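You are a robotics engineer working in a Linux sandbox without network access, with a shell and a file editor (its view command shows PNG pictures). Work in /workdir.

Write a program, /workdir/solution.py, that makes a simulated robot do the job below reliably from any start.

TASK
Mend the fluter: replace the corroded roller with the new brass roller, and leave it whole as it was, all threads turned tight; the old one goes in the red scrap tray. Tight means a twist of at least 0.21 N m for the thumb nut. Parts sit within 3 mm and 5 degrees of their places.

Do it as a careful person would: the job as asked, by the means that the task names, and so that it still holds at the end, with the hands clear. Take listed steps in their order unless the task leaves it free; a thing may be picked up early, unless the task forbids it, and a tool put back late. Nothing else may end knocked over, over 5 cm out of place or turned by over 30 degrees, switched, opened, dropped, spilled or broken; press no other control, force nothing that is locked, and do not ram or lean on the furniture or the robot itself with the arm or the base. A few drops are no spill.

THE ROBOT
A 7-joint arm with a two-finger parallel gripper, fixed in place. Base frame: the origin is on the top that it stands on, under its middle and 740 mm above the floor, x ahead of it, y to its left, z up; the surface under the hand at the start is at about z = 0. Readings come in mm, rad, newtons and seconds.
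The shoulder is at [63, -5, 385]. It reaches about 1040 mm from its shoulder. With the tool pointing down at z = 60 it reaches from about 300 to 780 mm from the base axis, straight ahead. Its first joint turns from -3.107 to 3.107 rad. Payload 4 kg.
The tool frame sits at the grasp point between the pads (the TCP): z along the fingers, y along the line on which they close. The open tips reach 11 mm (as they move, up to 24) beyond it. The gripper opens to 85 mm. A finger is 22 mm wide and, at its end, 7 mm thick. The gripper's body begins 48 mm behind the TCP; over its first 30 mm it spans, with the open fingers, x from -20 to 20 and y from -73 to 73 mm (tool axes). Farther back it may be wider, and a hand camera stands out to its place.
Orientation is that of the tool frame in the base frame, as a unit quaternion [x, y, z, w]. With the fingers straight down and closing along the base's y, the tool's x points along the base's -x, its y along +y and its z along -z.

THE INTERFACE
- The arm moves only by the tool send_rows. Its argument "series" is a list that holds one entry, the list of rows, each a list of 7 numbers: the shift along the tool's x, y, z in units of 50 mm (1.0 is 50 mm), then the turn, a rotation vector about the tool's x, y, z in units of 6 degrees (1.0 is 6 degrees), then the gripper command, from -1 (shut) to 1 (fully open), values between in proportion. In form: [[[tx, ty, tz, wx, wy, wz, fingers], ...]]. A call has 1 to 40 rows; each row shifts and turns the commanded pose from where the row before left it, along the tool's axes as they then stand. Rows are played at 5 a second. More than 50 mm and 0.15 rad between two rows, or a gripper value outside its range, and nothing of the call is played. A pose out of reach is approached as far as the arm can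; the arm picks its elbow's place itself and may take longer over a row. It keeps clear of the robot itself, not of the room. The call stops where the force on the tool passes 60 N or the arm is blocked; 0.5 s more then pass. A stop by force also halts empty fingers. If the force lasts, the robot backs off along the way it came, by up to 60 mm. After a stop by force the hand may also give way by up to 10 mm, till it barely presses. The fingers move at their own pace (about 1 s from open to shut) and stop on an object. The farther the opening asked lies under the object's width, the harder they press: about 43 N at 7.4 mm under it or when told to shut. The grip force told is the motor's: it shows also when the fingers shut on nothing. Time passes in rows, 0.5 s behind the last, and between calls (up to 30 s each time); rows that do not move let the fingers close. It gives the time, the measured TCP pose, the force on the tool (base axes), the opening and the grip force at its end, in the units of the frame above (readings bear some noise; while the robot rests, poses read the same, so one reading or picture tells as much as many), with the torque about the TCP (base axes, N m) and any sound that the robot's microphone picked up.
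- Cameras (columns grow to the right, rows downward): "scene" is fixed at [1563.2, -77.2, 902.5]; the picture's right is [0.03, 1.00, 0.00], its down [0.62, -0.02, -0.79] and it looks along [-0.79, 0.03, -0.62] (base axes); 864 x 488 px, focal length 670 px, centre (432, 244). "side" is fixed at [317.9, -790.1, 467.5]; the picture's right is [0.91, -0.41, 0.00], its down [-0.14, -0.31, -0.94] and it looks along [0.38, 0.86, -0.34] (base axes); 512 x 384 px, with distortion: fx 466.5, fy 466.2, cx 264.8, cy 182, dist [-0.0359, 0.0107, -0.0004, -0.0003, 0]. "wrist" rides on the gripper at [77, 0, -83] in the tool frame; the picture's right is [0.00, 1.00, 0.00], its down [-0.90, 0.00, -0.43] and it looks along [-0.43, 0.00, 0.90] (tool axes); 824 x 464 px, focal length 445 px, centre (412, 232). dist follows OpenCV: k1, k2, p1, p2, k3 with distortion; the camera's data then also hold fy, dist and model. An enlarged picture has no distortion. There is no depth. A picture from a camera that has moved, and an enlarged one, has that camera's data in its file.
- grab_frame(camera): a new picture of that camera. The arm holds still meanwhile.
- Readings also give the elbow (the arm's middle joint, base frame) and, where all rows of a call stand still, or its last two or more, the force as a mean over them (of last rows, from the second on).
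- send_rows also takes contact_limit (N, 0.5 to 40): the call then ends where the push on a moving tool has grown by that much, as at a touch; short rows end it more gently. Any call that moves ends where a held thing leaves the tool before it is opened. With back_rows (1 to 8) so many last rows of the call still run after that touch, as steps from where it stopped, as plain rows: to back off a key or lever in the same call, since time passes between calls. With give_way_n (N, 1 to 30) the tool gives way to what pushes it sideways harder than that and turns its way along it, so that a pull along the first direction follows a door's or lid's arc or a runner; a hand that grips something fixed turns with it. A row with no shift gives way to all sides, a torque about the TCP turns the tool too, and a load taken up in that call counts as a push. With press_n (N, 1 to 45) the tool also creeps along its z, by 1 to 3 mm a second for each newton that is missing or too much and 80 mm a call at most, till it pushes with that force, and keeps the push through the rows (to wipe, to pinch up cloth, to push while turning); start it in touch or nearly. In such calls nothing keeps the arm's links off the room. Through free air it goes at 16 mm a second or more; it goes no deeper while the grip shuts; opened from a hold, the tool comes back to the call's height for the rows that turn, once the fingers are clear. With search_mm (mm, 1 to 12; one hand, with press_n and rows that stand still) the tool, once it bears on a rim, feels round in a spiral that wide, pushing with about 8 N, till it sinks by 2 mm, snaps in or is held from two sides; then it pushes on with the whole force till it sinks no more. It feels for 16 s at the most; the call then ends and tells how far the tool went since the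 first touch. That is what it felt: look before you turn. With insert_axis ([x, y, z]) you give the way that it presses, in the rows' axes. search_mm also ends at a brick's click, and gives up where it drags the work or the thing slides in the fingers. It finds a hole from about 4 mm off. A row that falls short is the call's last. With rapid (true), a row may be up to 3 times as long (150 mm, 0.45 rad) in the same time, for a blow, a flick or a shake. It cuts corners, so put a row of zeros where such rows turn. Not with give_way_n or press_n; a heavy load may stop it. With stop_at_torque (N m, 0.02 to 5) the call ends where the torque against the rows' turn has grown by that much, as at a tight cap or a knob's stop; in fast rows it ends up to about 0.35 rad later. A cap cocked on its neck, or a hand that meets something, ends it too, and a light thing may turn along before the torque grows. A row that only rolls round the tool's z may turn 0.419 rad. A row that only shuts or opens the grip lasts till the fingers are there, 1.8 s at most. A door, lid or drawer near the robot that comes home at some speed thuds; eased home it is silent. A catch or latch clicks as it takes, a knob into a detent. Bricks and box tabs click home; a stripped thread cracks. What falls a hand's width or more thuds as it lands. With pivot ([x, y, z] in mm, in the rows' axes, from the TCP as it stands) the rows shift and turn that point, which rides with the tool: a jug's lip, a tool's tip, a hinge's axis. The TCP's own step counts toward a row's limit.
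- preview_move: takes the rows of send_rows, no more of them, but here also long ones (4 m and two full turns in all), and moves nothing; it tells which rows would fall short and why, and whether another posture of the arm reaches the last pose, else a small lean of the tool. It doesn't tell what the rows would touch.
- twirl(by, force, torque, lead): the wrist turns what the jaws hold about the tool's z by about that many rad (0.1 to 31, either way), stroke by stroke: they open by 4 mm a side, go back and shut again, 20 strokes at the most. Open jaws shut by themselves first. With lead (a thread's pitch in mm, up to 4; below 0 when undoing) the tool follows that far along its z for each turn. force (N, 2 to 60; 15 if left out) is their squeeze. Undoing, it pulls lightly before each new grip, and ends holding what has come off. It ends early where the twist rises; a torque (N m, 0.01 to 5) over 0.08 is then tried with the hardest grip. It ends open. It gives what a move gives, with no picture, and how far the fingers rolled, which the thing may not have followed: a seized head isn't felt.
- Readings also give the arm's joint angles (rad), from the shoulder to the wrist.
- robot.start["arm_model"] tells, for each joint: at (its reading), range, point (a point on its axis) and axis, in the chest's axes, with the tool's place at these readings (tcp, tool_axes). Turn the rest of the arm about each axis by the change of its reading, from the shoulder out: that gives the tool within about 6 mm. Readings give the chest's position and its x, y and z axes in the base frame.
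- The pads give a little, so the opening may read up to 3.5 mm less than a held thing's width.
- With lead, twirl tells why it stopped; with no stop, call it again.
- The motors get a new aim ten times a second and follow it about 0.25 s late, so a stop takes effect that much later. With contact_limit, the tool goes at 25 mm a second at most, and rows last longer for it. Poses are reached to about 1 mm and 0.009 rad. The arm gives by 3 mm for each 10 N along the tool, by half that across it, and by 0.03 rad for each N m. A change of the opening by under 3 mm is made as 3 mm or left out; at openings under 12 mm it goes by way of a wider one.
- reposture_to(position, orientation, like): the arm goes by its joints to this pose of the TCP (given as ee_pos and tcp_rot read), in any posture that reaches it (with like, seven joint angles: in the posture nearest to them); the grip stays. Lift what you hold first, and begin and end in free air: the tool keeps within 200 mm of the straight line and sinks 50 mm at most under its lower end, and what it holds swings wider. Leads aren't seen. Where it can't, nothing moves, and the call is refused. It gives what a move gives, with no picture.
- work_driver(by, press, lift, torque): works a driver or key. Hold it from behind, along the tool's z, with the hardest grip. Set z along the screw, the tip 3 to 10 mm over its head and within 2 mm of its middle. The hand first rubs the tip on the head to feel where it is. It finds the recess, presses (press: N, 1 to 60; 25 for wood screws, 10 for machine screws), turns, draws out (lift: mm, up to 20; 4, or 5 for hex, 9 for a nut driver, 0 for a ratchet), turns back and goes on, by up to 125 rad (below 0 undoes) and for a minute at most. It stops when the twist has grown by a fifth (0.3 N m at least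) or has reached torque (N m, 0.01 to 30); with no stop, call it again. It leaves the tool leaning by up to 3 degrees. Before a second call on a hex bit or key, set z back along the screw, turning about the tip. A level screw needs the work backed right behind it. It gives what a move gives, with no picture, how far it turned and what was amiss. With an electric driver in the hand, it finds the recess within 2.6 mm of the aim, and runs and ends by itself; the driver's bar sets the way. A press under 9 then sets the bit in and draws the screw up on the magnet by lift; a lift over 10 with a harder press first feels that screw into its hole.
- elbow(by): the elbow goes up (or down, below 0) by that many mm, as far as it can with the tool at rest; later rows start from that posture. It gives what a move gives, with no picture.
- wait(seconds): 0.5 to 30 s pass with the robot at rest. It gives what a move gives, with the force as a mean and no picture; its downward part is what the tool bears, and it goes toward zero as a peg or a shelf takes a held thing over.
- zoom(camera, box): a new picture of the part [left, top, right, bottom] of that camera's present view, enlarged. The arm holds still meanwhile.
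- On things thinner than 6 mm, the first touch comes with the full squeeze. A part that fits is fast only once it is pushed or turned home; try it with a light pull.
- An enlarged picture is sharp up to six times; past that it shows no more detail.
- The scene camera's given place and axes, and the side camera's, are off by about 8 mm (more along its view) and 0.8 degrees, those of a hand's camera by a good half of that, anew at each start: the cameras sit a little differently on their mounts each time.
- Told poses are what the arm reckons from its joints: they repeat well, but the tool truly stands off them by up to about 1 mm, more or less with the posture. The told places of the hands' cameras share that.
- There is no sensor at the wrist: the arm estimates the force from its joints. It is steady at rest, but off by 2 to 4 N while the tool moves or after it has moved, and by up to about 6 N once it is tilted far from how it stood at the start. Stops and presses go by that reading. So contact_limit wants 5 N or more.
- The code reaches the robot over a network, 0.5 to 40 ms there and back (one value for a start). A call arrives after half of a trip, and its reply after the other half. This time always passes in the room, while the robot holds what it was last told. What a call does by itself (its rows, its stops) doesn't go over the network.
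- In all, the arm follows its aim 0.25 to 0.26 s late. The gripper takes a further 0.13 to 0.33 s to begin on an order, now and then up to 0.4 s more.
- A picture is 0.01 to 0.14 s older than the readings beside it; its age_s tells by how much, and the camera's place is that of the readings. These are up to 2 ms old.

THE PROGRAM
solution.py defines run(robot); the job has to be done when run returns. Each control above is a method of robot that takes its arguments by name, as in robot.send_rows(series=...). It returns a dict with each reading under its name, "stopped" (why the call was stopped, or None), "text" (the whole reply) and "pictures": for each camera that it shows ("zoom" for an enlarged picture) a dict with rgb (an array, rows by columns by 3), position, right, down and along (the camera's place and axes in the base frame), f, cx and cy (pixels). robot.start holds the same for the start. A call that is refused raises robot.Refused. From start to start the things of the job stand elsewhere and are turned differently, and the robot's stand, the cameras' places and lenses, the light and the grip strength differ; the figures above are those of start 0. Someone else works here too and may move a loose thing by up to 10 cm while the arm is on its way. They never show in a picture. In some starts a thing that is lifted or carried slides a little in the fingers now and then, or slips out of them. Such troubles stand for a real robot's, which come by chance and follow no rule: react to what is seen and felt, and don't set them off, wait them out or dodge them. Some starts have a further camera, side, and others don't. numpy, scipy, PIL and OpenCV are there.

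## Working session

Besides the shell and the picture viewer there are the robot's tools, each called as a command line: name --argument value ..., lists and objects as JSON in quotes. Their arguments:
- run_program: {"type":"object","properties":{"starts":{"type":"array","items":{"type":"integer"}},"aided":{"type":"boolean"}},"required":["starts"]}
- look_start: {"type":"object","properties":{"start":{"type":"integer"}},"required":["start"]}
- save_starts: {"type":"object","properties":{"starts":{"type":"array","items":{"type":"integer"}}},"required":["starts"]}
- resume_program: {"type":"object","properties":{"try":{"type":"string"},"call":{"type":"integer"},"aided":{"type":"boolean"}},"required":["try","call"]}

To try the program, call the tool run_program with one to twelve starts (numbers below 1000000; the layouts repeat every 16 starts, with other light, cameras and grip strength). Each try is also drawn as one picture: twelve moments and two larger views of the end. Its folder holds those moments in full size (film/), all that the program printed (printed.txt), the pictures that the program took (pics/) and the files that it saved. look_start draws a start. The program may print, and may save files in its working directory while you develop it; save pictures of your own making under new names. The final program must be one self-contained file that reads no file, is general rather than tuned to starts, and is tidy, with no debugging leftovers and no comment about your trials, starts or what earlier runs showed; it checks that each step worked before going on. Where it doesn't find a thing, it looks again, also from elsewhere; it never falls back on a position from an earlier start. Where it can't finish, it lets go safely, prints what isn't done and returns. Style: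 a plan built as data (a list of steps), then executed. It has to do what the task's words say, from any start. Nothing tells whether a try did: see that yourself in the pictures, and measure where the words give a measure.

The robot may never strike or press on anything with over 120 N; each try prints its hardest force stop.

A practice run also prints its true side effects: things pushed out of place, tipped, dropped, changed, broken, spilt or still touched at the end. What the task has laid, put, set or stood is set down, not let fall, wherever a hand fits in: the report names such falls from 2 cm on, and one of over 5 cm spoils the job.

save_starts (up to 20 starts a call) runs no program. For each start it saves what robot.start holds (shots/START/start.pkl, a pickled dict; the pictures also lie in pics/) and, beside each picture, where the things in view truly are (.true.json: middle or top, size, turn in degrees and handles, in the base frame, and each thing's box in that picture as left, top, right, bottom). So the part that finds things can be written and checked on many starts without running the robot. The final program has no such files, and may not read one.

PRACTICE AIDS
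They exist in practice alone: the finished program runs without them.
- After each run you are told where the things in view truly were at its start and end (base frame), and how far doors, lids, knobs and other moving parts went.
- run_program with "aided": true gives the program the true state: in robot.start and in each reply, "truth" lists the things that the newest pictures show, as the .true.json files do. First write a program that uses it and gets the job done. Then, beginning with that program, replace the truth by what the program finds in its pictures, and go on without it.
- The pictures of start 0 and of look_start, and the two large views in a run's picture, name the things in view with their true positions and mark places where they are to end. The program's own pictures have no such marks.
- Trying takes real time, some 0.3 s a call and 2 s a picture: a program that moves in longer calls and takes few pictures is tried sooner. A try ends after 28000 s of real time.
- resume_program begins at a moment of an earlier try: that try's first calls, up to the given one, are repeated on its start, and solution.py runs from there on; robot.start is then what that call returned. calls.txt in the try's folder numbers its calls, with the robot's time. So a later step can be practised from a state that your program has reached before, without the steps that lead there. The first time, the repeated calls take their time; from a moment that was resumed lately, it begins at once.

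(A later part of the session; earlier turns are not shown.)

View /tmp/m.png

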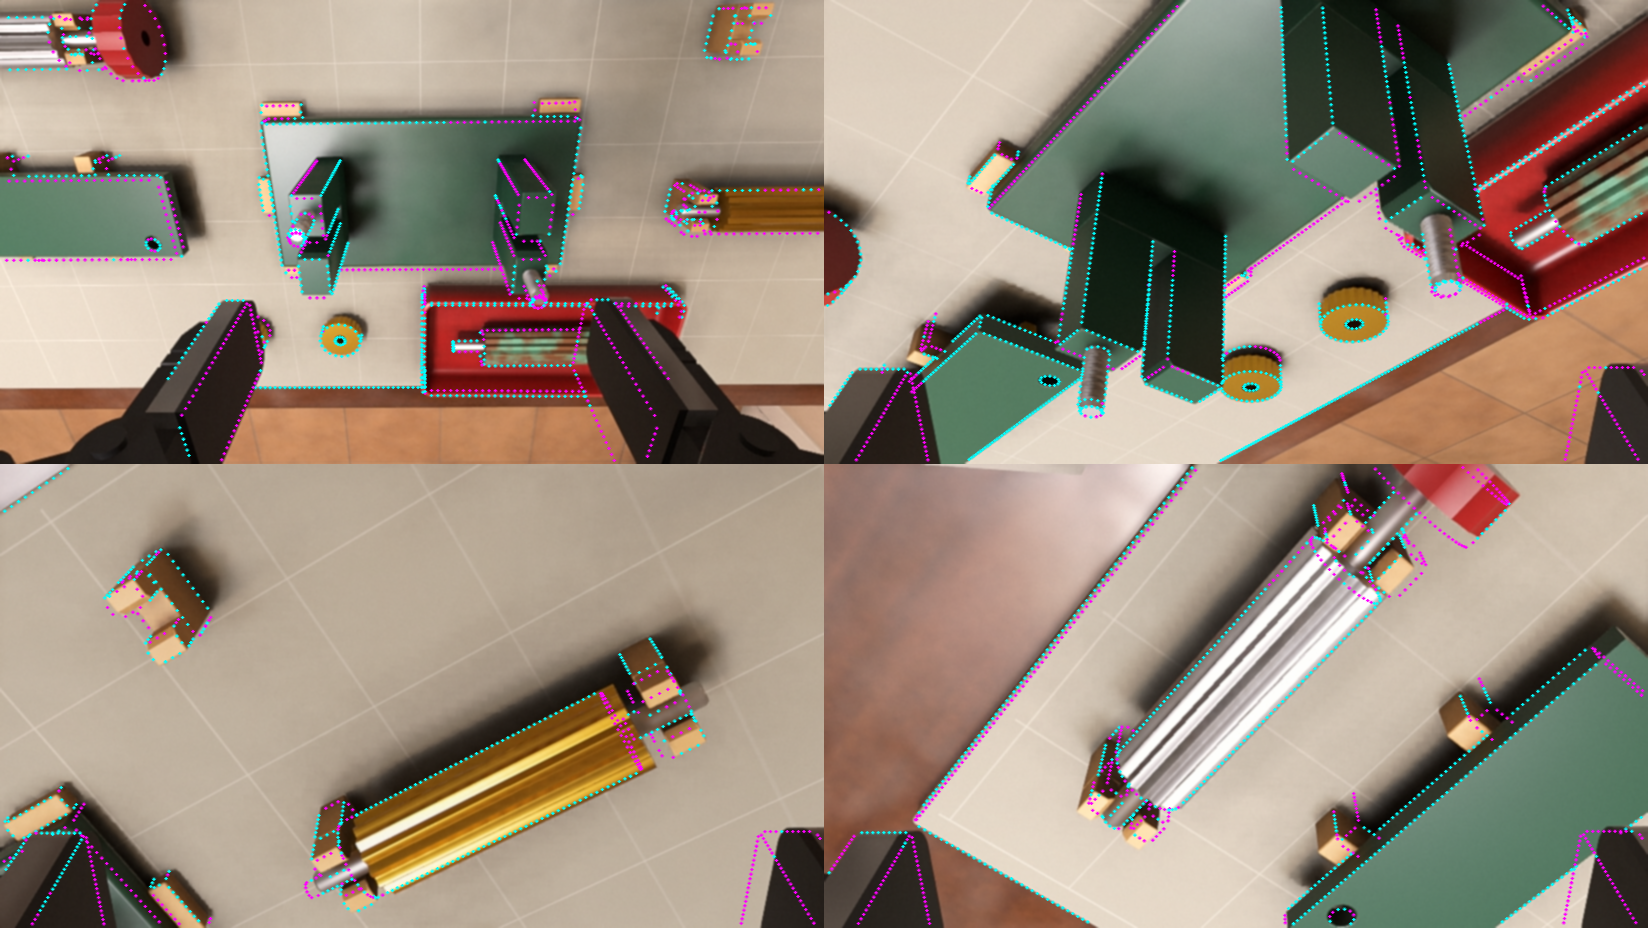

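```bash
cd /workdir; ls -la . dev runs | head -100; cat dev/p0_head.py dev/p1_arm.py
```

```text
.:
total 44
drwxr-xr-x  7 agent agent  4096 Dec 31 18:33 .
drwxr-xr-x 22 root  root   4096 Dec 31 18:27 ..
drwxr-xr-x  2 agent agent  4096 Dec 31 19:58 dev
drwxr-xr-x  2 agent agent  4096 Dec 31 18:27 pics
drwxr-xr-x 12 agent agent  4096 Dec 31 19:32 runs
drwxr-xr-x 18 agent agent  4096 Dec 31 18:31 shots
-rw-r--r--  1 agent agent 13074 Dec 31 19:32 solution.py
drwxr-xr-x  3 agent agent  4096 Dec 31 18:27 start0

dev:
total 72
drwxr-xr-x 2 agent agent 4096 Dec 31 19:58 .
drwxr-xr-x 7 agent agent 4096 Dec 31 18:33 ..
-rw-r--r-- 1 agent agent 5588 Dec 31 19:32 aided_job.py
-rw-r--r-- 1 agent agent 3026 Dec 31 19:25 base.py
-rw-r--r-- 1 agent agent 3202 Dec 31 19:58 calib4.py
-rw-r--r-- 1 agent agent  506 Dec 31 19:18 geo.py
-rw-r--r-- 1 agent agent  845 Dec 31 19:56 ld.py
-rw-r--r-- 1 agent agent  699 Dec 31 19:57 lib.py
-rw-r--r-- 1 agent agent  577 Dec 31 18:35 mont.py
-rw-r--r-- 1 agent agent 1465 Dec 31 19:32 p0_head.py
-rw-r--r-- 1 agent agent 6021 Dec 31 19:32 p1_arm.py
-rw-r--r-- 1 agent agent 7085 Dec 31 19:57 p2_shapes.py
-rw-r--r-- 1 agent agent 8654 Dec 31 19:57 p3_fit.py

runs:
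total 48
drwxr-xr-x 12 agent agent 4096 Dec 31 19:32 .
drwxr-xr-x  7 agent agent 4096 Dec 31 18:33 ..
drwxr-xr-x  4 agent agent 4096 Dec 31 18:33 002_start4
drwxr-xr-x  4 agent agent 4096 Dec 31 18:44 003_start4
drwxr-xr-x  4 agent agent 4096 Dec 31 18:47 004_start4
drwxr-xr-x  4 agent agent 4096 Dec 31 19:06 005_start4
drwxr-xr-x  4 agent agent 4096 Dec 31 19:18 006_start4
drwxr-xr-x  4 agent agent 4096 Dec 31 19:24 007_start4
drwxr-xr-x  4 agent agent 4096 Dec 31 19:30 008_start4
drwxr-xr-x  4 agent agent 4096 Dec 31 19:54 009_start0
drwxr-xr-x  4 agent agent 4096 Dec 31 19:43 009_start10
drwxr-xr-x  4 agent agent 4096 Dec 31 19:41 009_start11
"""Mend the fluter: swap its corroded roller for the new brass one and put it together again."""

import cv2
import numpy as np
from scipy.spatial.transform import Rotation

# ----------------------------------------------------------------------------------------------
# Poses (4 x 4 matrices, mm and rad)
# ----------------------------------------------------------------------------------------------


def pose(x=0.0, y=0.0, z=0.0, turn=(0.0, 0.0, 0.0)):
    matrix = np.eye(4)
    matrix[:3, :3] = Rotation.from_rotvec(turn).as_matrix()
    matrix[:3, 3] = x, y, z
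    return matrix


def flat(x, y, z, yaw=0.0):
    return pose(x, y, z, (0.0, 0.0, yaw))


def inverse(matrix):
    return np.linalg.inv(matrix)


def carry(matrix, points):
    return np.asarray(points, float) @ matrix[:3, :3].T + matrix[:3, 3]


def turn_of(matrix):
    return Rotation.from_matrix(matrix[:3, :3]).as_rotvec()


def yaw_of(matrix):
    return np.arctan2(matrix[1, 0], matrix[0, 0])


def raised(matrix, by):
    return pose(z=by) @ matrix


def wrap(angle):
    return (angle + np.pi) % (2 * np.pi) - np.pi


def length(vectors):
    return np.linalg.norm(vectors, axis=-1)


FINGERS_DOWN = pose(turn=(np.pi, 0.0, 0.0))


def hand_at(x, y, z, yaw):
    """The tool pointing down, with its camera standing out in the direction yaw."""
    return flat(x, y, z, yaw) @ FINGERS_DOWN


class Trouble(Exception):
    """A step did not have the effect that it should have had."""


# ----------------------------------------------------------------------------------------------
# The arm
# ----------------------------------------------------------------------------------------------

FULL_OPENING = 85.0
ROWS_PER_CALL = 40


def tip_reach(opening):
    """How far the finger tips stand beyond the TCP."""
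    return np.interp(opening, [0, 26, 30, 44, 54, 70, 85], [23.8, 23.6, 23.3, 21.6, 19.8, 15.8, 10.6])


class Arm:
    """Moves the tool to absolute poses. Rows are relative, so the commanded pose is tracked here."""

    def __init__(self, robot):
        self.robot = robot
        self.reading = robot.start
        self.opening = min(self.width, FULL_OPENING)
        self.aim = self.pose
        self.doubt = 0.3

    @property
    def pose(self):
        matrix = np.eye(4)
        matrix[:3, :3] = Rotation.from_quat(self.reading["tcp_rot"]).as_matrix()
        matrix[:3, 3] = self.reading["ee_pos"]
        return matrix

    @property
    def width(self):
        return self.reading["width"]

    @property
    def force(self):
        return np.array(self.reading.get("mean force") or self.reading["ft_force"], float)

    def adopt(self, reading):
        """Takes over a reading after which the commanded pose is not known."""
        self.reading = reading
        self.aim = self.pose
        self.doubt = 1.0

    def wrist_turn(self, matrix=None):
        """The tool's yaw from the arm's own plane, which is about the angle of the last joint."""
        if matrix is not None:
            return wrap(yaw_of(matrix) - np.arctan2(matrix[1, 3], matrix[0, 3] - 60.0))
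        joint = self.reading["joint angles"][6]
        return joint + wrap(self.wrist_turn(self.aim) - joint)

    def row(self, start, end):
        step = inverse(start) @ end
        fingers = np.clip(2 * self.opening / FULL_OPENING - 1, -1, 1)
        return [float(v) for v in (*step[:3, 3] / 50, *np.degrees(turn_of(step)) / 6, fingers)]

    def play(self, poses, free=True, **options):
        """Goes through the poses. Returns whether it got to the last one without being stopped."""
        for first in range(0, len(poses), ROWS_PER_CALL):
            path = [self.aim] + poses[first:first + ROWS_PER_CALL]
            rows = [self.row(a, b) for a, b in zip(path, path[1:])]
            self.reading = self.robot.send_rows(series=[rows], **options)
            got = self.pose
            miss = got[:3, 3] - path[-1][:3, 3]
            twist = turn_of(got @ inverse(path[-1]))
            if self.reading["stopped"] or "out of reach" in self.reading["text"] \
                    or length(miss) > 6 or length(twist) > 0.05:
                self.stopped_on(path)
                return False
            self.aim = path[-1].copy()
            if free:
                gain = self.doubt / (self.doubt + (0.15 if "contact_limit" in options else 0.6))
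                self.aim[:3, 3] += gain * miss
                self.aim[:3, :3] = Rotation.from_rotvec(0.7 * gain * twist).as_matrix() @ self.aim[:3, :3]
                self.doubt = (1 - gain) * self.doubt + 0.01
        return True

    def stopped_on(self, path):
        """After a touch the commanded pose lies on the rows' line; after other stops it is unknown."""
        got = self.pose
        way = path[-1][:3, 3] - path[0][:3, 3]
        straight = length(way) > 0.5 and length(turn_of(inverse(path[0]) @ path[-1])) < 0.02
        if straight and "on the row's line" in (self.reading["stopped"] or ""):
            way /= length(way)
            self.aim = path[0].copy()
            self.aim[:3, 3] += way * (way @ (got[:3, 3] - path[0][:3, 3]))
        else:
            self.adopt(self.reading)

    def line(self, goal, step=45.0, turn_step=0.14, yaw_by=None):
        """Poses along the straight line to the goal; the wrist turns the way that its joint allows."""
        start = self.aim
        if yaw_by is None:
            bearing = [np.arctan2(m[1, 3], m[0, 3] - 60.0) for m in (start, goal)]
            yaw_by = self.wrist_turn(goal) - self.wrist_turn() + wrap(bearing[1] - bearing[0])
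            if abs(wrap(yaw_by)) < 0.3:
                yaw_by = wrap(yaw_by)
        lean = turn_of(inverse(flat(0, 0, 0, yaw_by) @ start) @ goal)
        way = goal[:3, 3] - start[:3, 3]
        count = int(max(1, np.ceil(length(way) / step), np.ceil((abs(yaw_by) + length(lean)) / turn_step)))
        poses = []
        for share in np.arange(1, count + 1) / count:
            between = flat(0, 0, 0, share * yaw_by) @ start @ pose(turn=share * lean)
            between[:3, 3] = start[:3, 3] + share * way
            poses.append(between)
        return poses

    def move(self, goal, step=45.0, free=True):
        if not self.play(self.line(goal, step), free):
            raise Trouble("the arm did not get where it was sent (%s)" % (self.reading["stopped"] or "out of reach"))

    def feel(self, goal, step=1.5, limit=7.0, free=False):
        """Goes slowly to the goal. Returns whether it touched something on the way."""
        return not self.play(self.line(goal, step), free, contact_limit=limit)

    def travel(self, goal, height):
        """Up to the height, across, and down to the goal."""
        height = max(height, goal[2, 3])
        if self.aim[2, 3] < height - 1:
            self.move(raised(self.aim, height - self.aim[2, 3]), 25.0)
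        self.move(raised(goal, height - goal[2, 3]))
        if goal[2, 3] < height - 1:
            self.move(goal, 25.0)

    def grip(self, opening):
        self.opening = opening
        self.play([self.aim] * 2, free=False)

    def rest(self):
        self.play([self.aim] * 3, free=False)

    def roll(self, by, sink=0.0, pace=0.4, **options):
        """Turns the tool about its own axis, clockwise seen from above."""
        count = int(np.ceil(abs(by) / pace))
        start = self.aim
        return self.play([start @ pose(z=sink * k / count, turn=(0, 0, by * k / count))
                          for k in range(1, count + 1)], free=False, **options)
```

```bash
cd /workdir; cat dev/p2_shapes.py dev/p3_fit.py dev/lib.py dev/ld.py dev/calib4.py
```

```text
# ----------------------------------------------------------------------------------------------
# Shapes of the things. Board axes: x along the fluter toward its knob, z up from the table top.
# ----------------------------------------------------------------------------------------------


class Solid:
    """A box, or a cylinder about the given axis. A hole shows only its upper rim and hides nothing."""

    def __init__(self, centre, size, axis=None, edges=True, hole=False):
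        self.centre = np.array(centre, float)
        self.half = np.array(size, float) / 2
        self.axis, self.edges, self.hole = axis, edges, hole

    def outline(self, eye, spacing):
        """Points on the edges that face the eye, and the edges' directions there."""
        eye = eye - self.centre
        parts = self.box_edges(eye, spacing) if self.axis is None else self.cylinder_edges(eye, spacing)
        parts = list(parts) or [(np.zeros((0, 3)), np.zeros((0, 3)))]
        return np.vstack([p for p, _ in parts]) + self.centre, np.vstack([d for _, d in parts])

    def straight(self, through, axis, spacing):
        count = max(1, int(2 * self.half[axis] / spacing))
        direction = np.eye(3)[axis]
        along = (np.arange(count) + 1.0) / (count + 1) * 2 - 1
        return through + np.outer(along * self.half[axis], direction), np.tile(direction, (count, 1))

    def box_edges(self, eye, spacing):
        for axis in range(3):
            a, b = (axis + 1) % 3, (axis + 2) % 3
            for side_a, side_b in ((1, 1), (1, -1), (-1, 1), (-1, -1)):
                if side_a * eye[a] > self.half[a] or side_b * eye[b] > self.half[b]:
                    through = np.zeros(3)
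                    through[a], through[b] = side_a * self.half[a], side_b * self.half[b]
                    yield self.straight(through, axis, spacing)

    def cylinder_edges(self, eye, spacing):
        axis, a, b = np.roll(np.eye(3), -self.axis, axis=0)
        radius, half = self.half @ a, self.half @ axis
        angles = np.linspace(0, 2 * np.pi, max(12, int(2 * np.pi * radius / spacing)), endpoint=False)
        outward = np.outer(np.cos(angles), a) + np.outer(np.sin(angles), b)
        for side in (1, -1):
            shown = (side * (eye @ axis) > half) | ((outward @ eye > radius) & (not self.hole))
            yield (radius * outward + side * half * axis)[shown], np.cross(axis, outward)[shown]
        distance = np.hypot(eye @ a, eye @ b)
        if distance > radius and not self.hole:
            for side in (1, -1):
                angle = np.arctan2(eye @ b, eye @ a) + side * np.arccos(radius / distance)
                yield self.straight(radius * (np.cos(angle) * a + np.sin(angle) * b), self.axis, spacing)

    def crosses(self, starts, ends, margin):
        """Which of the segments pass through the solid, grown by the margin."""
        starts, ways = np.broadcast_to(starts - self.centre, ends.shape), ends - starts + 1e-9
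        half = np.maximum(self.half + margin, 0.01)
        near, far = (-half - starts) / ways, (half - starts) / ways
        enter, leave = np.minimum(near, far).max(axis=1), np.maximum(near, far).min(axis=1)
        if self.axis is not None:
            across = [k for k in range(3) if k != self.axis]
            s, w = starts[:, across], ways[:, across]
            a, b, c = (w * w).sum(1), (s * w).sum(1), (s * s).sum(1) - half[across[0]] ** 2
            root = np.sqrt(np.maximum(b * b - a * c, 0))
            enter, leave = np.maximum(enter, (-b - root) / a), np.minimum(leave, (-b + root) / a)
        return np.maximum(enter, 0) < np.minimum(leave, 1)


def block(x, y, bottom, top, size_x, size_y, **more):
    return Solid((x, y, (bottom + top) / 2), (size_x, size_y, top - bottom), **more)


def disc(x, y, bottom, top, diameter, **more):
    return block(x, y, bottom, top, diameter, diameter, axis=2, **more)


def shaft(left, right, diameter, **more):
    return Solid(((left + right) / 2, 0, 0), (right - left, diameter, diameter), axis=0, **more)


class Body:
    """A rigid thing. Its pose is in the base frame, or in the tool's frame while it is held."""

    def __init__(self, name, solids, held=False):
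        self.name, self.solids, self.held = name, solids, held
        self.pose = np.eye(4)

    def outline(self, eye, spacing):
        parts = [s.outline(eye, spacing) for s in self.solids if s.edges]
        return np.vstack([p for p, _ in parts]), np.vstack([d for _, d in parts])

    def crosses(self, starts, ends, margin):
        hit = np.zeros(len(ends), bool)
        for solid in self.solids:
            if not solid.hole:
                hit |= solid.crosses(starts, ends, margin)
        return hit


MAT = 9.0
STUDS = ((55.0, -17.0), (-55.0, 17.0))
STUD_TOP = 111.0
CRADLES = {"new": (225.0, -6.0), "left": (-230.0, 95.0), "right": (225.0, 95.0)}
BARS = (-225.0, -5.0)


def board_solids():
    solids = [block(0, -15, 0, MAT, 720, 310)]
    for side in (1, -1):
        solids += [block(side * 82, y, MAT, 17, 26, 8) for y in (55, -55)]
        solids += [block(side * 100, 0, MAT, 17, 8, 26), block(BARS[0] + side * 30, BARS[1], MAT, 26, 10, 68)]
        for x, y in CRADLES.values():
            solids.append(block(x + side * 55, y, MAT, 29, 10, 24))
            solids += [block(x + side * 55, y + prong, 29, 40, 10, 7) for prong in (8.5, -8.5)]
    return solids


def frame_solids():
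    solids = [block(0, 0, MAT, 21, 190, 100)]
    for x, y in STUDS:
        solids += [block(x, 0, 21, 42, 16, 54, edges=False), disc(x, y, 91, STUD_TOP - 1.5, 8),
                   disc(x, y, STUD_TOP - 1.5, STUD_TOP, 6)]
        solids += [block(x, cheek, 21, 91, 16, 22.5) for cheek in (15.75, -15.75)]
    return solids


def roller_solids(knob=False):
    if knob:
        return [shaft(-46, 46, 26), shaft(-67, -46, 8), shaft(46, 70, 8), shaft(70, 86, 40)]
    return [shaft(-46, 46, 26), shaft(-67, -46, 8), shaft(46, 67, 8)]


def yoke_solids():
    """Origin in the middle of the upper face."""
    return [block(0, 0, -8, 0, 144, 54)] + [disc(x, y, -8, 0, 10, hole=True) for x, y in STUDS] \
        + [disc(x, 0, -21.5, -8, 7, edges=False) for x, _ in STUDS]


def nut_solids():
    """Origin in the middle of the upper face."""
    return [disc(0, 0, -14, 0, 29.5), disc(0, 0, -14, 0, 8.5, hole=True)]


def tray_solids():
    """Origin under the middle of the floor."""
    return [block(0, side * 40.25, 0, 26, 172, 4.5) for side in (1, -1)] \
        + [block(side * 88, 0, 0, 26, 4, 77) for side in (1, -1)] + [block(0, 0, 0, 4, 172, 76, edges=False)]


def finger_solids(opening):
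    """The pads, and rough hulls of the links behind them, in the tool's axes."""
    tip, solids = tip_reach(opening), []
    for side in (1, -1):
        solids += [block(0, side * (opening / 2 + 3.5), tip - 37.5, tip, 22, 7),
                   block(0, side * (opening / 2 + 13), tip - 60, tip - 8, 24, 11, edges=False),
                   block(0, side * (opening / 2 + 22), tip - 70, tip - 36, 40, 44, edges=False)]
    return solids + [block(0, 0, -120, -44, 44, 150, edges=False)]


# ----------------------------------------------------------------------------------------------
# Fitting shapes to the edges in pictures
# ----------------------------------------------------------------------------------------------

PIXEL_NOISE = 1.5
FAINTEST_EDGE = 2.5


class View:
    """One picture with its camera; for the hand's camera also the tool's pose and the fingers."""

    def __init__(self, picture, mount=None, opening=None):
        rgb = np.ascontiguousarray(picture["rgb"])
        self.f, self.centre = picture["f"], np.array([picture["cx"], picture["cy"]]) - 0.5
        if picture.get("dist") is not None:
            lens = np.array([[self.f, 0, self.centre[0]], [0, picture.get("fy", self.f), self.centre[1]], [0, 0, 1]])
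            rgb = cv2.undistort(rgb, lens, np.array(picture["dist"], float), None,
                                np.array([[self.f, 0, self.centre[0]], [0, self.f, self.centre[1]], [0, 0, 1]]))
        self.image = cv2.GaussianBlur(rgb.astype(np.float32), (0, 0), 0.7)
        self.told = told_camera(picture)
        self.camera, self.tool, self.fingers = self.told, None, None
        if mount is not None:
            self.tool = self.told @ inverse(mount)
            self.fingers = Body("fingers", finger_solids(opening), held=True)

    def place_of(self, body):
        return self.tool @ body.pose if body.held else body.pose

    def project(self, points, body_pose=np.eye(4)):
        seen = carry(inverse(self.camera) @ body_pose, points)
        return seen[..., :2] / np.maximum(seen[..., 2:], 1.0) * self.f + self.centre

    def inside(self, pixels, border=3):
        height, width = self.image.shape[:2]
        return ((pixels > border) & (pixels < np.array([width, height]) - 1 - border)).all(axis=-1)

    def colours(self, pixels):
        pixels = pixels.astype(np.float32)
        return cv2.remap(self.image, pixels[..., 0], pixels[..., 1], cv2.INTER_LINEAR,
                         borderMode=cv2.BORDER_REPLICATE)

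    def unhidden(self, points, others):
        """Which points (base frame) lie in the picture and behind none of the bodies."""
        shown = self.inside(self.project(points))
        for other in list(others) + [self.fingers] * (self.fingers is not None):
            to_other = inverse(self.place_of(other))
            shown[shown] = ~other.crosses(carry(to_other, self.camera[:3, 3]), carry(to_other, points[shown]), -0.35)
        return shown

    def outline(self, body, others):
        """The body's visible edge points (its own axes), their pixels, and the edges' normals there."""
        place = self.place_of(body)
        eye = carry(inverse(place), self.camera[:3, 3])
        points, directions = body.outline(eye, 6.0 * min(length(eye), 400.0) / self.f)
        shown = self.unhidden(carry(place, points), [body] + [o for o in others if o is not body])
        points, directions = points[shown], directions[shown]
        pixels = self.project(points, place)
        along = self.project(points + 0.1 * directions, place) - pixels
        clear = length(along) > 0.025 * self.f / length(points - eye)
        along = along[clear] / length(along[clear])[:, None]
        return points[clear], pixels[clear], along[:, ::-1] * (1, -1)

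    def edges_near(self, pixels, normals, reach):
        """For each pixel the offset along its normal to the likeliest edge, and that edge's strength."""
        if len(pixels) == 0:
            return np.zeros(0), np.zeros(0)
        offsets = np.arange(-reach - 1.5, reach + 1.51, 0.5)
        line = pixels[:, None] + offsets[None, :, None] * normals[:, None]
        along = (normals[:, ::-1] * (1, -1))[:, None]
        profile = np.mean([self.colours(line + k * along) for k in (-2, -1, 0, 1, 2)], axis=0)
        slope = length(profile[:, 2:] - profile[:, :-2]) / np.sqrt(3)
        before, here, after = slope[:, :-2], slope[:, 1:-1], slope[:, 2:]
        offsets = offsets[2:-2]
        merit = np.sqrt(np.minimum(here, 30)) * np.exp(-0.5 * (offsets / reach) ** 2)
        merit *= (here >= before) & (here > after) & (here > FAINTEST_EDGE)
        best = np.arange(len(pixels)), merit.argmax(axis=1)
        fine = 0.25 * (after[best] - before[best]) / np.maximum(2 * here[best] - before[best] - after[best], 1e-3)
        return offsets[best[1]] + np.clip(fine, -0.25, 0.25), here[best] * (merit[best] > 0)

    def support(self, body, others):
        """The share of the body's visible edges that the picture shows, and how many points that is of."""
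        _, pixels, normals = self.outline(body, others)
        offsets, strengths = self.edges_near(pixels, normals, 2.0)
        return float(((np.abs(offsets) < 1.5) & (strengths > 0)).sum()) / max(len(pixels), 1), len(pixels)


def told_camera(picture):
    matrix = np.eye(4)
    axes = np.column_stack([picture["right"], picture["down"], picture["along"]])
    matrix[:3, :3] = Rotation.from_matrix(axes).as_matrix()
    matrix[:3, 3] = picture["position"]
    return matrix


def nudged(matrix, change):
    return matrix @ pose(*change[:3], change[3:])


def change_from(start, end):
    step = inverse(start) @ end
    return np.concatenate([step[:3, 3], turn_of(step)])


def leverage(frame, points, pulls):
    """How the residuals change as the frame moves and turns in its own axes with the points fixed to it."""
    points, pulls = carry(inverse(frame), points), pulls @ frame[:3, :3]
    return np.hstack([pulls, np.cross(points, pulls)])


def fit(views, loose, others, reaches=(6, 4, 2.5, 2), mount_error=None):
    """Moves the loose bodies, given as {body: (expected pose, spread of its six freedoms)}, onto the edges.

    With mount_error, the hand camera's error on its mount is fitted too, and returned.
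    """
    calibrating = mount_error is not None
    slots = {body: slice(6 * k, 6 * k + 6) for k, body in enumerate(loose)}
    spreads = [spread for _, spread in loose.values()]
    slack = {view: np.eye(4) for view in views}
    if calibrating:
        spreads += [[5, 5, 5, 0.01, 0.01, 0.01]] + [[0.15, 0.15, 0.15, 3e-4, 3e-4, 3e-4]] * len(views)
        slots.update({key: slice(6 * k, 6 * k + 6) for k, key in enumerate(["mount", *views], len(loose))})
    stiffness = 1 / np.concatenate(spreads).astype(float) ** 2
    for reach in reaches:
        matches = []
        for view in views:
            for body in list(loose) + [view.fingers] * calibrating:
                points, pixels, normals = view.outline(body, others)
                offsets, strengths = view.edges_near(pixels, normals, reach)
                weights = np.minimum(strengths / 10, 1)
                matches.append((view, body, points, normals, (pixels * normals).sum(1) + offsets, weights))
        for _ in range(4):
            drift = [change_from(expected, body.pose) for body, (expected, _) in loose.items()]
            if calibrating:
                drift += [change_from(np.eye(4), m) for m in (mount_error, *slack.values())]
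            normal, push = np.diag(stiffness), -stiffness * np.concatenate(drift)
            for view, body, points, normals, targets, weights in matches:
                place = view.place_of(body) if body.held else slack[view] @ body.pose
                points = carry(place, points)
                pixels = view.project(points)
                misses = (pixels * normals).sum(1) - targets
                depths = carry(inverse(view.camera), points)[:, 2:]
                outward = ((pixels - view.centre) * normals).sum(1, keepdims=True)
                pulls = np.hstack([view.f * normals, -outward]) / depths @ view.camera[:3, :3].T
                slopes = np.zeros((len(points), len(stiffness)))
                if body in slots:
                    slopes[:, slots[body]] = leverage(place, points, pulls)
                if calibrating:
                    slopes[:, slots["mount"]] = -leverage(view.camera, points, pulls)
                    slopes[:, slots[view]] = leverage(slack[view], points, pulls) * (not body.held)
                trust = weights / (1 + (misses / (0.35 * reach)) ** 2) ** 2 / PIXEL_NOISE ** 2
                normal += slopes.T @ (slopes * trust[:, None])
                push -= slopes.T @ (misses * trust)
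            change = np.linalg.solve(normal, push)
            for body in loose:
                body.pose = nudged(body.pose, change[slots[body]])
            if calibrating:
                mount_error = nudged(mount_error, change[slots["mount"]])
                for view in views:
                    slack[view] = nudged(slack[view], change[slots[view]])
                    view.camera = view.told @ mount_error
    return mount_error

import sys,os,glob
_d=os.path.dirname(os.path.abspath(__file__))
for _f in sorted(glob.glob(_d+'/p[0-9]_*.py')): exec(compile(open(_f).read(),_f,'exec'))
from ld import ld,sheet
np.set_printoptions(suppress=True,linewidth=170,precision=2)
def draw(view,bodies,others,sc=1,reach=2):
    im=cv2.resize(np.clip(view.image,0,255).astype(np.uint8),None,fx=sc,fy=sc,interpolation=cv2.INTER_CUBIC)
    for b in bodies:
        _,px,n=view.outline(b,others); o,s=view.edges_near(px,n,reach)
        for p,oo,ss in zip(px,o,s):
            c=(0,255,255) if ss>0 and abs(oo)<1.5 else (255,0,255)
            cv2.circle(im,tuple(int(round(x)) for x in ((p+0.5)*sc-0.5)*16),16,c,-1,cv2.LINE_AA,4)
    return im
import pickle, cv2, glob, numpy as np, sys
def ld(f):
    d=pickle.load(open(f,'rb')); p=d['pic']
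    if p['rgb'].ndim<3: p['rgb']=cv2.imdecode(p['rgb'],1)
    return d
def sheet(ims,out='/tmp/m.png',cols=2,sc=1.0,names=None):
    ims=[cv2.resize(i,None,fx=sc,fy=sc,interpolation=cv2.INTER_AREA if sc<=1 else cv2.INTER_CUBIC) for i in ims]
    h=max(i.shape[0] for i in ims);w=max(i.shape[1] for i in ims); rows=(len(ims)+cols-1)//cols
    M=np.zeros((rows*h,cols*w,3),np.uint8)
    for k,i in enumerate(ims):
        y,x=k//cols*h,k%cols*w; M[y:y+i.shape[0],x:x+i.shape[1]]=i[...,::-1]
        if names: cv2.putText(M,names[k],(x+3,y+12),0,0.45,(255,255,0),1)
    cv2.imwrite(out,M)
if __name__=='__main__':
    fs=sys.argv[3:]; sheet([ld(f)['pic']['rgb'] for f in fs],cols=int(sys.argv[1]),sc=float(sys.argv[2]),names=[f[-34:-4] for f in fs])
from lib import *
R='/workdir/runs/008_start4/'
B=flat(470,320,0,np.pi/2)
def mk(name,solids,p): b=Body(name,solids); b.pose=B@p; return b
board=mk('board',board_solids(),pose()); frame=mk('frame',frame_solids(),pose())
new=mk('new',roller_solids(),pose(225,-6,33)); top=mk('top',roller_solids(True),pose(-229.5,95,33)); yoke=mk('yoke',yoke_solids(),pose(-225,-7,34))
old=mk('old',roller_solids(),pose(90,-114,26)); tray=mk('tray',tray_solids(),flat(90,-113,9,-0.017))
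n1=mk('n1',nut_solids(),pose(-60,-110,23)); n2=mk('n2',nut_solids(),pose(-131,-111,23))
names=['tray','frame','frame2','frame3','frame4','frame5','frame6','new','new2','new3','top_rest','top_rest2']
ds=[ld(R+f'v_{n}{z}.pkl') for n in names for z in ('','_z')]+[ld(R+'v_all.pkl')]
def toolof(d):
    T=np.eye(4);T[:3,:3]=Rotation.from_quat(d['q']).as_matrix();T[:3,3]=d['p'];return T
mount=nudged(np.eye(4),np.mean([change_from(np.eye(4),inverse(toolof(d))@told_camera(d['pic'])) for d in ds],0))
views=[View(d['pic'],mount,d['width']) for d in ds]
allb=[board,frame,new,top,yoke,old,tray,n1,n2]
S=[2,2,.1,1e-4,1e-4,.01]
loose={b:(b.pose.copy(),S if b is not board else [1,1,.1,1e-4,1e-4,.003]) for b in allb}
E=fit(views[0::2],loose,allb,(12,8,6,4),np.eye(4))
for v in views: v.camera=v.told@E
E=fit(views,loose,allb,(6,4,3),E)
print('E',change_from(np.eye(4),E)*[1,1,1,1e3,1e3,1e3])
for b in allb: print(b.name,change_from(B,b.pose)*[1,1,1,57.3,57.3,57.3])
def dims(bodies,views,iters=(5,4,3,2.5)):
  for reach in iters:
    for b in bodies:
      for s in b.solids:
        if not s.edges: continue
        A=np.diag([1/4.]*6); g=np.zeros(6); one=Body('one',[s]); one.pose=b.pose; one.held=b.held
        J=[];r=[];w=[]
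        for v in views:
            one2=one
            pts,px,n=v.outline(one,allb); 
            if not len(pts): continue
            o,st=v.edges_near(px,n,reach); pl=v.place_of(b)
            cols=[]
            for k in range(6):
                d=np.zeros_like(pts)
                if k<3: d[:,k]=1
                else:
                    u=(pts-s.centre)/s.half
                    d[:,k-3]=u[:,k-3]
                    if s.axis is not None and k-3!=s.axis:
                        d=u.copy(); d[:,s.axis]=0
                        if k-3!=(s.axis+1)%3: d*=0
                cols.append(((v.project(pts+0.01*d,pl)-px)*n).sum(1)/0.01)
            J.append(np.array(cols).T);r.append(o);w.append(np.minimum(st/10,1))
        if not J: s.n=0; continue
        J=np.vstack(J);r=np.concatenate(r);w=np.concatenate(w);x=np.zeros(6)
        for it in range(6):
            ww=w/(1+((r-J@x)/(0.35*reach))**2)**2
            x=np.linalg.solve(A*4+J.T@(J*ww[:,None]),J.T@(ww*r))
        s.centre+=x[:3]; s.half+=x[3:]; s.n=len(r)
        if s.axis is not None: s.half[(s.axis+2)%3]=s.half[(s.axis+1)%3]
  for b in bodies:
    for s in b.solids:
        if s.edges:
            c=carry(inverse(B)@b.pose,s.centre) if b.name in('board','frame') else s.centre
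            print(b.name,np.round(c[:2],1),'z',np.round([c[2]-s.half[2],c[2]+s.half[2]],1),'size',np.round(2*s.half[:2],1),s.n)
if __name__=='__main__':
    dims(allb,views)
    sheet([draw(views[i],allb+[views[i].fingers],allb) for i in (4,9,17,23)])
```

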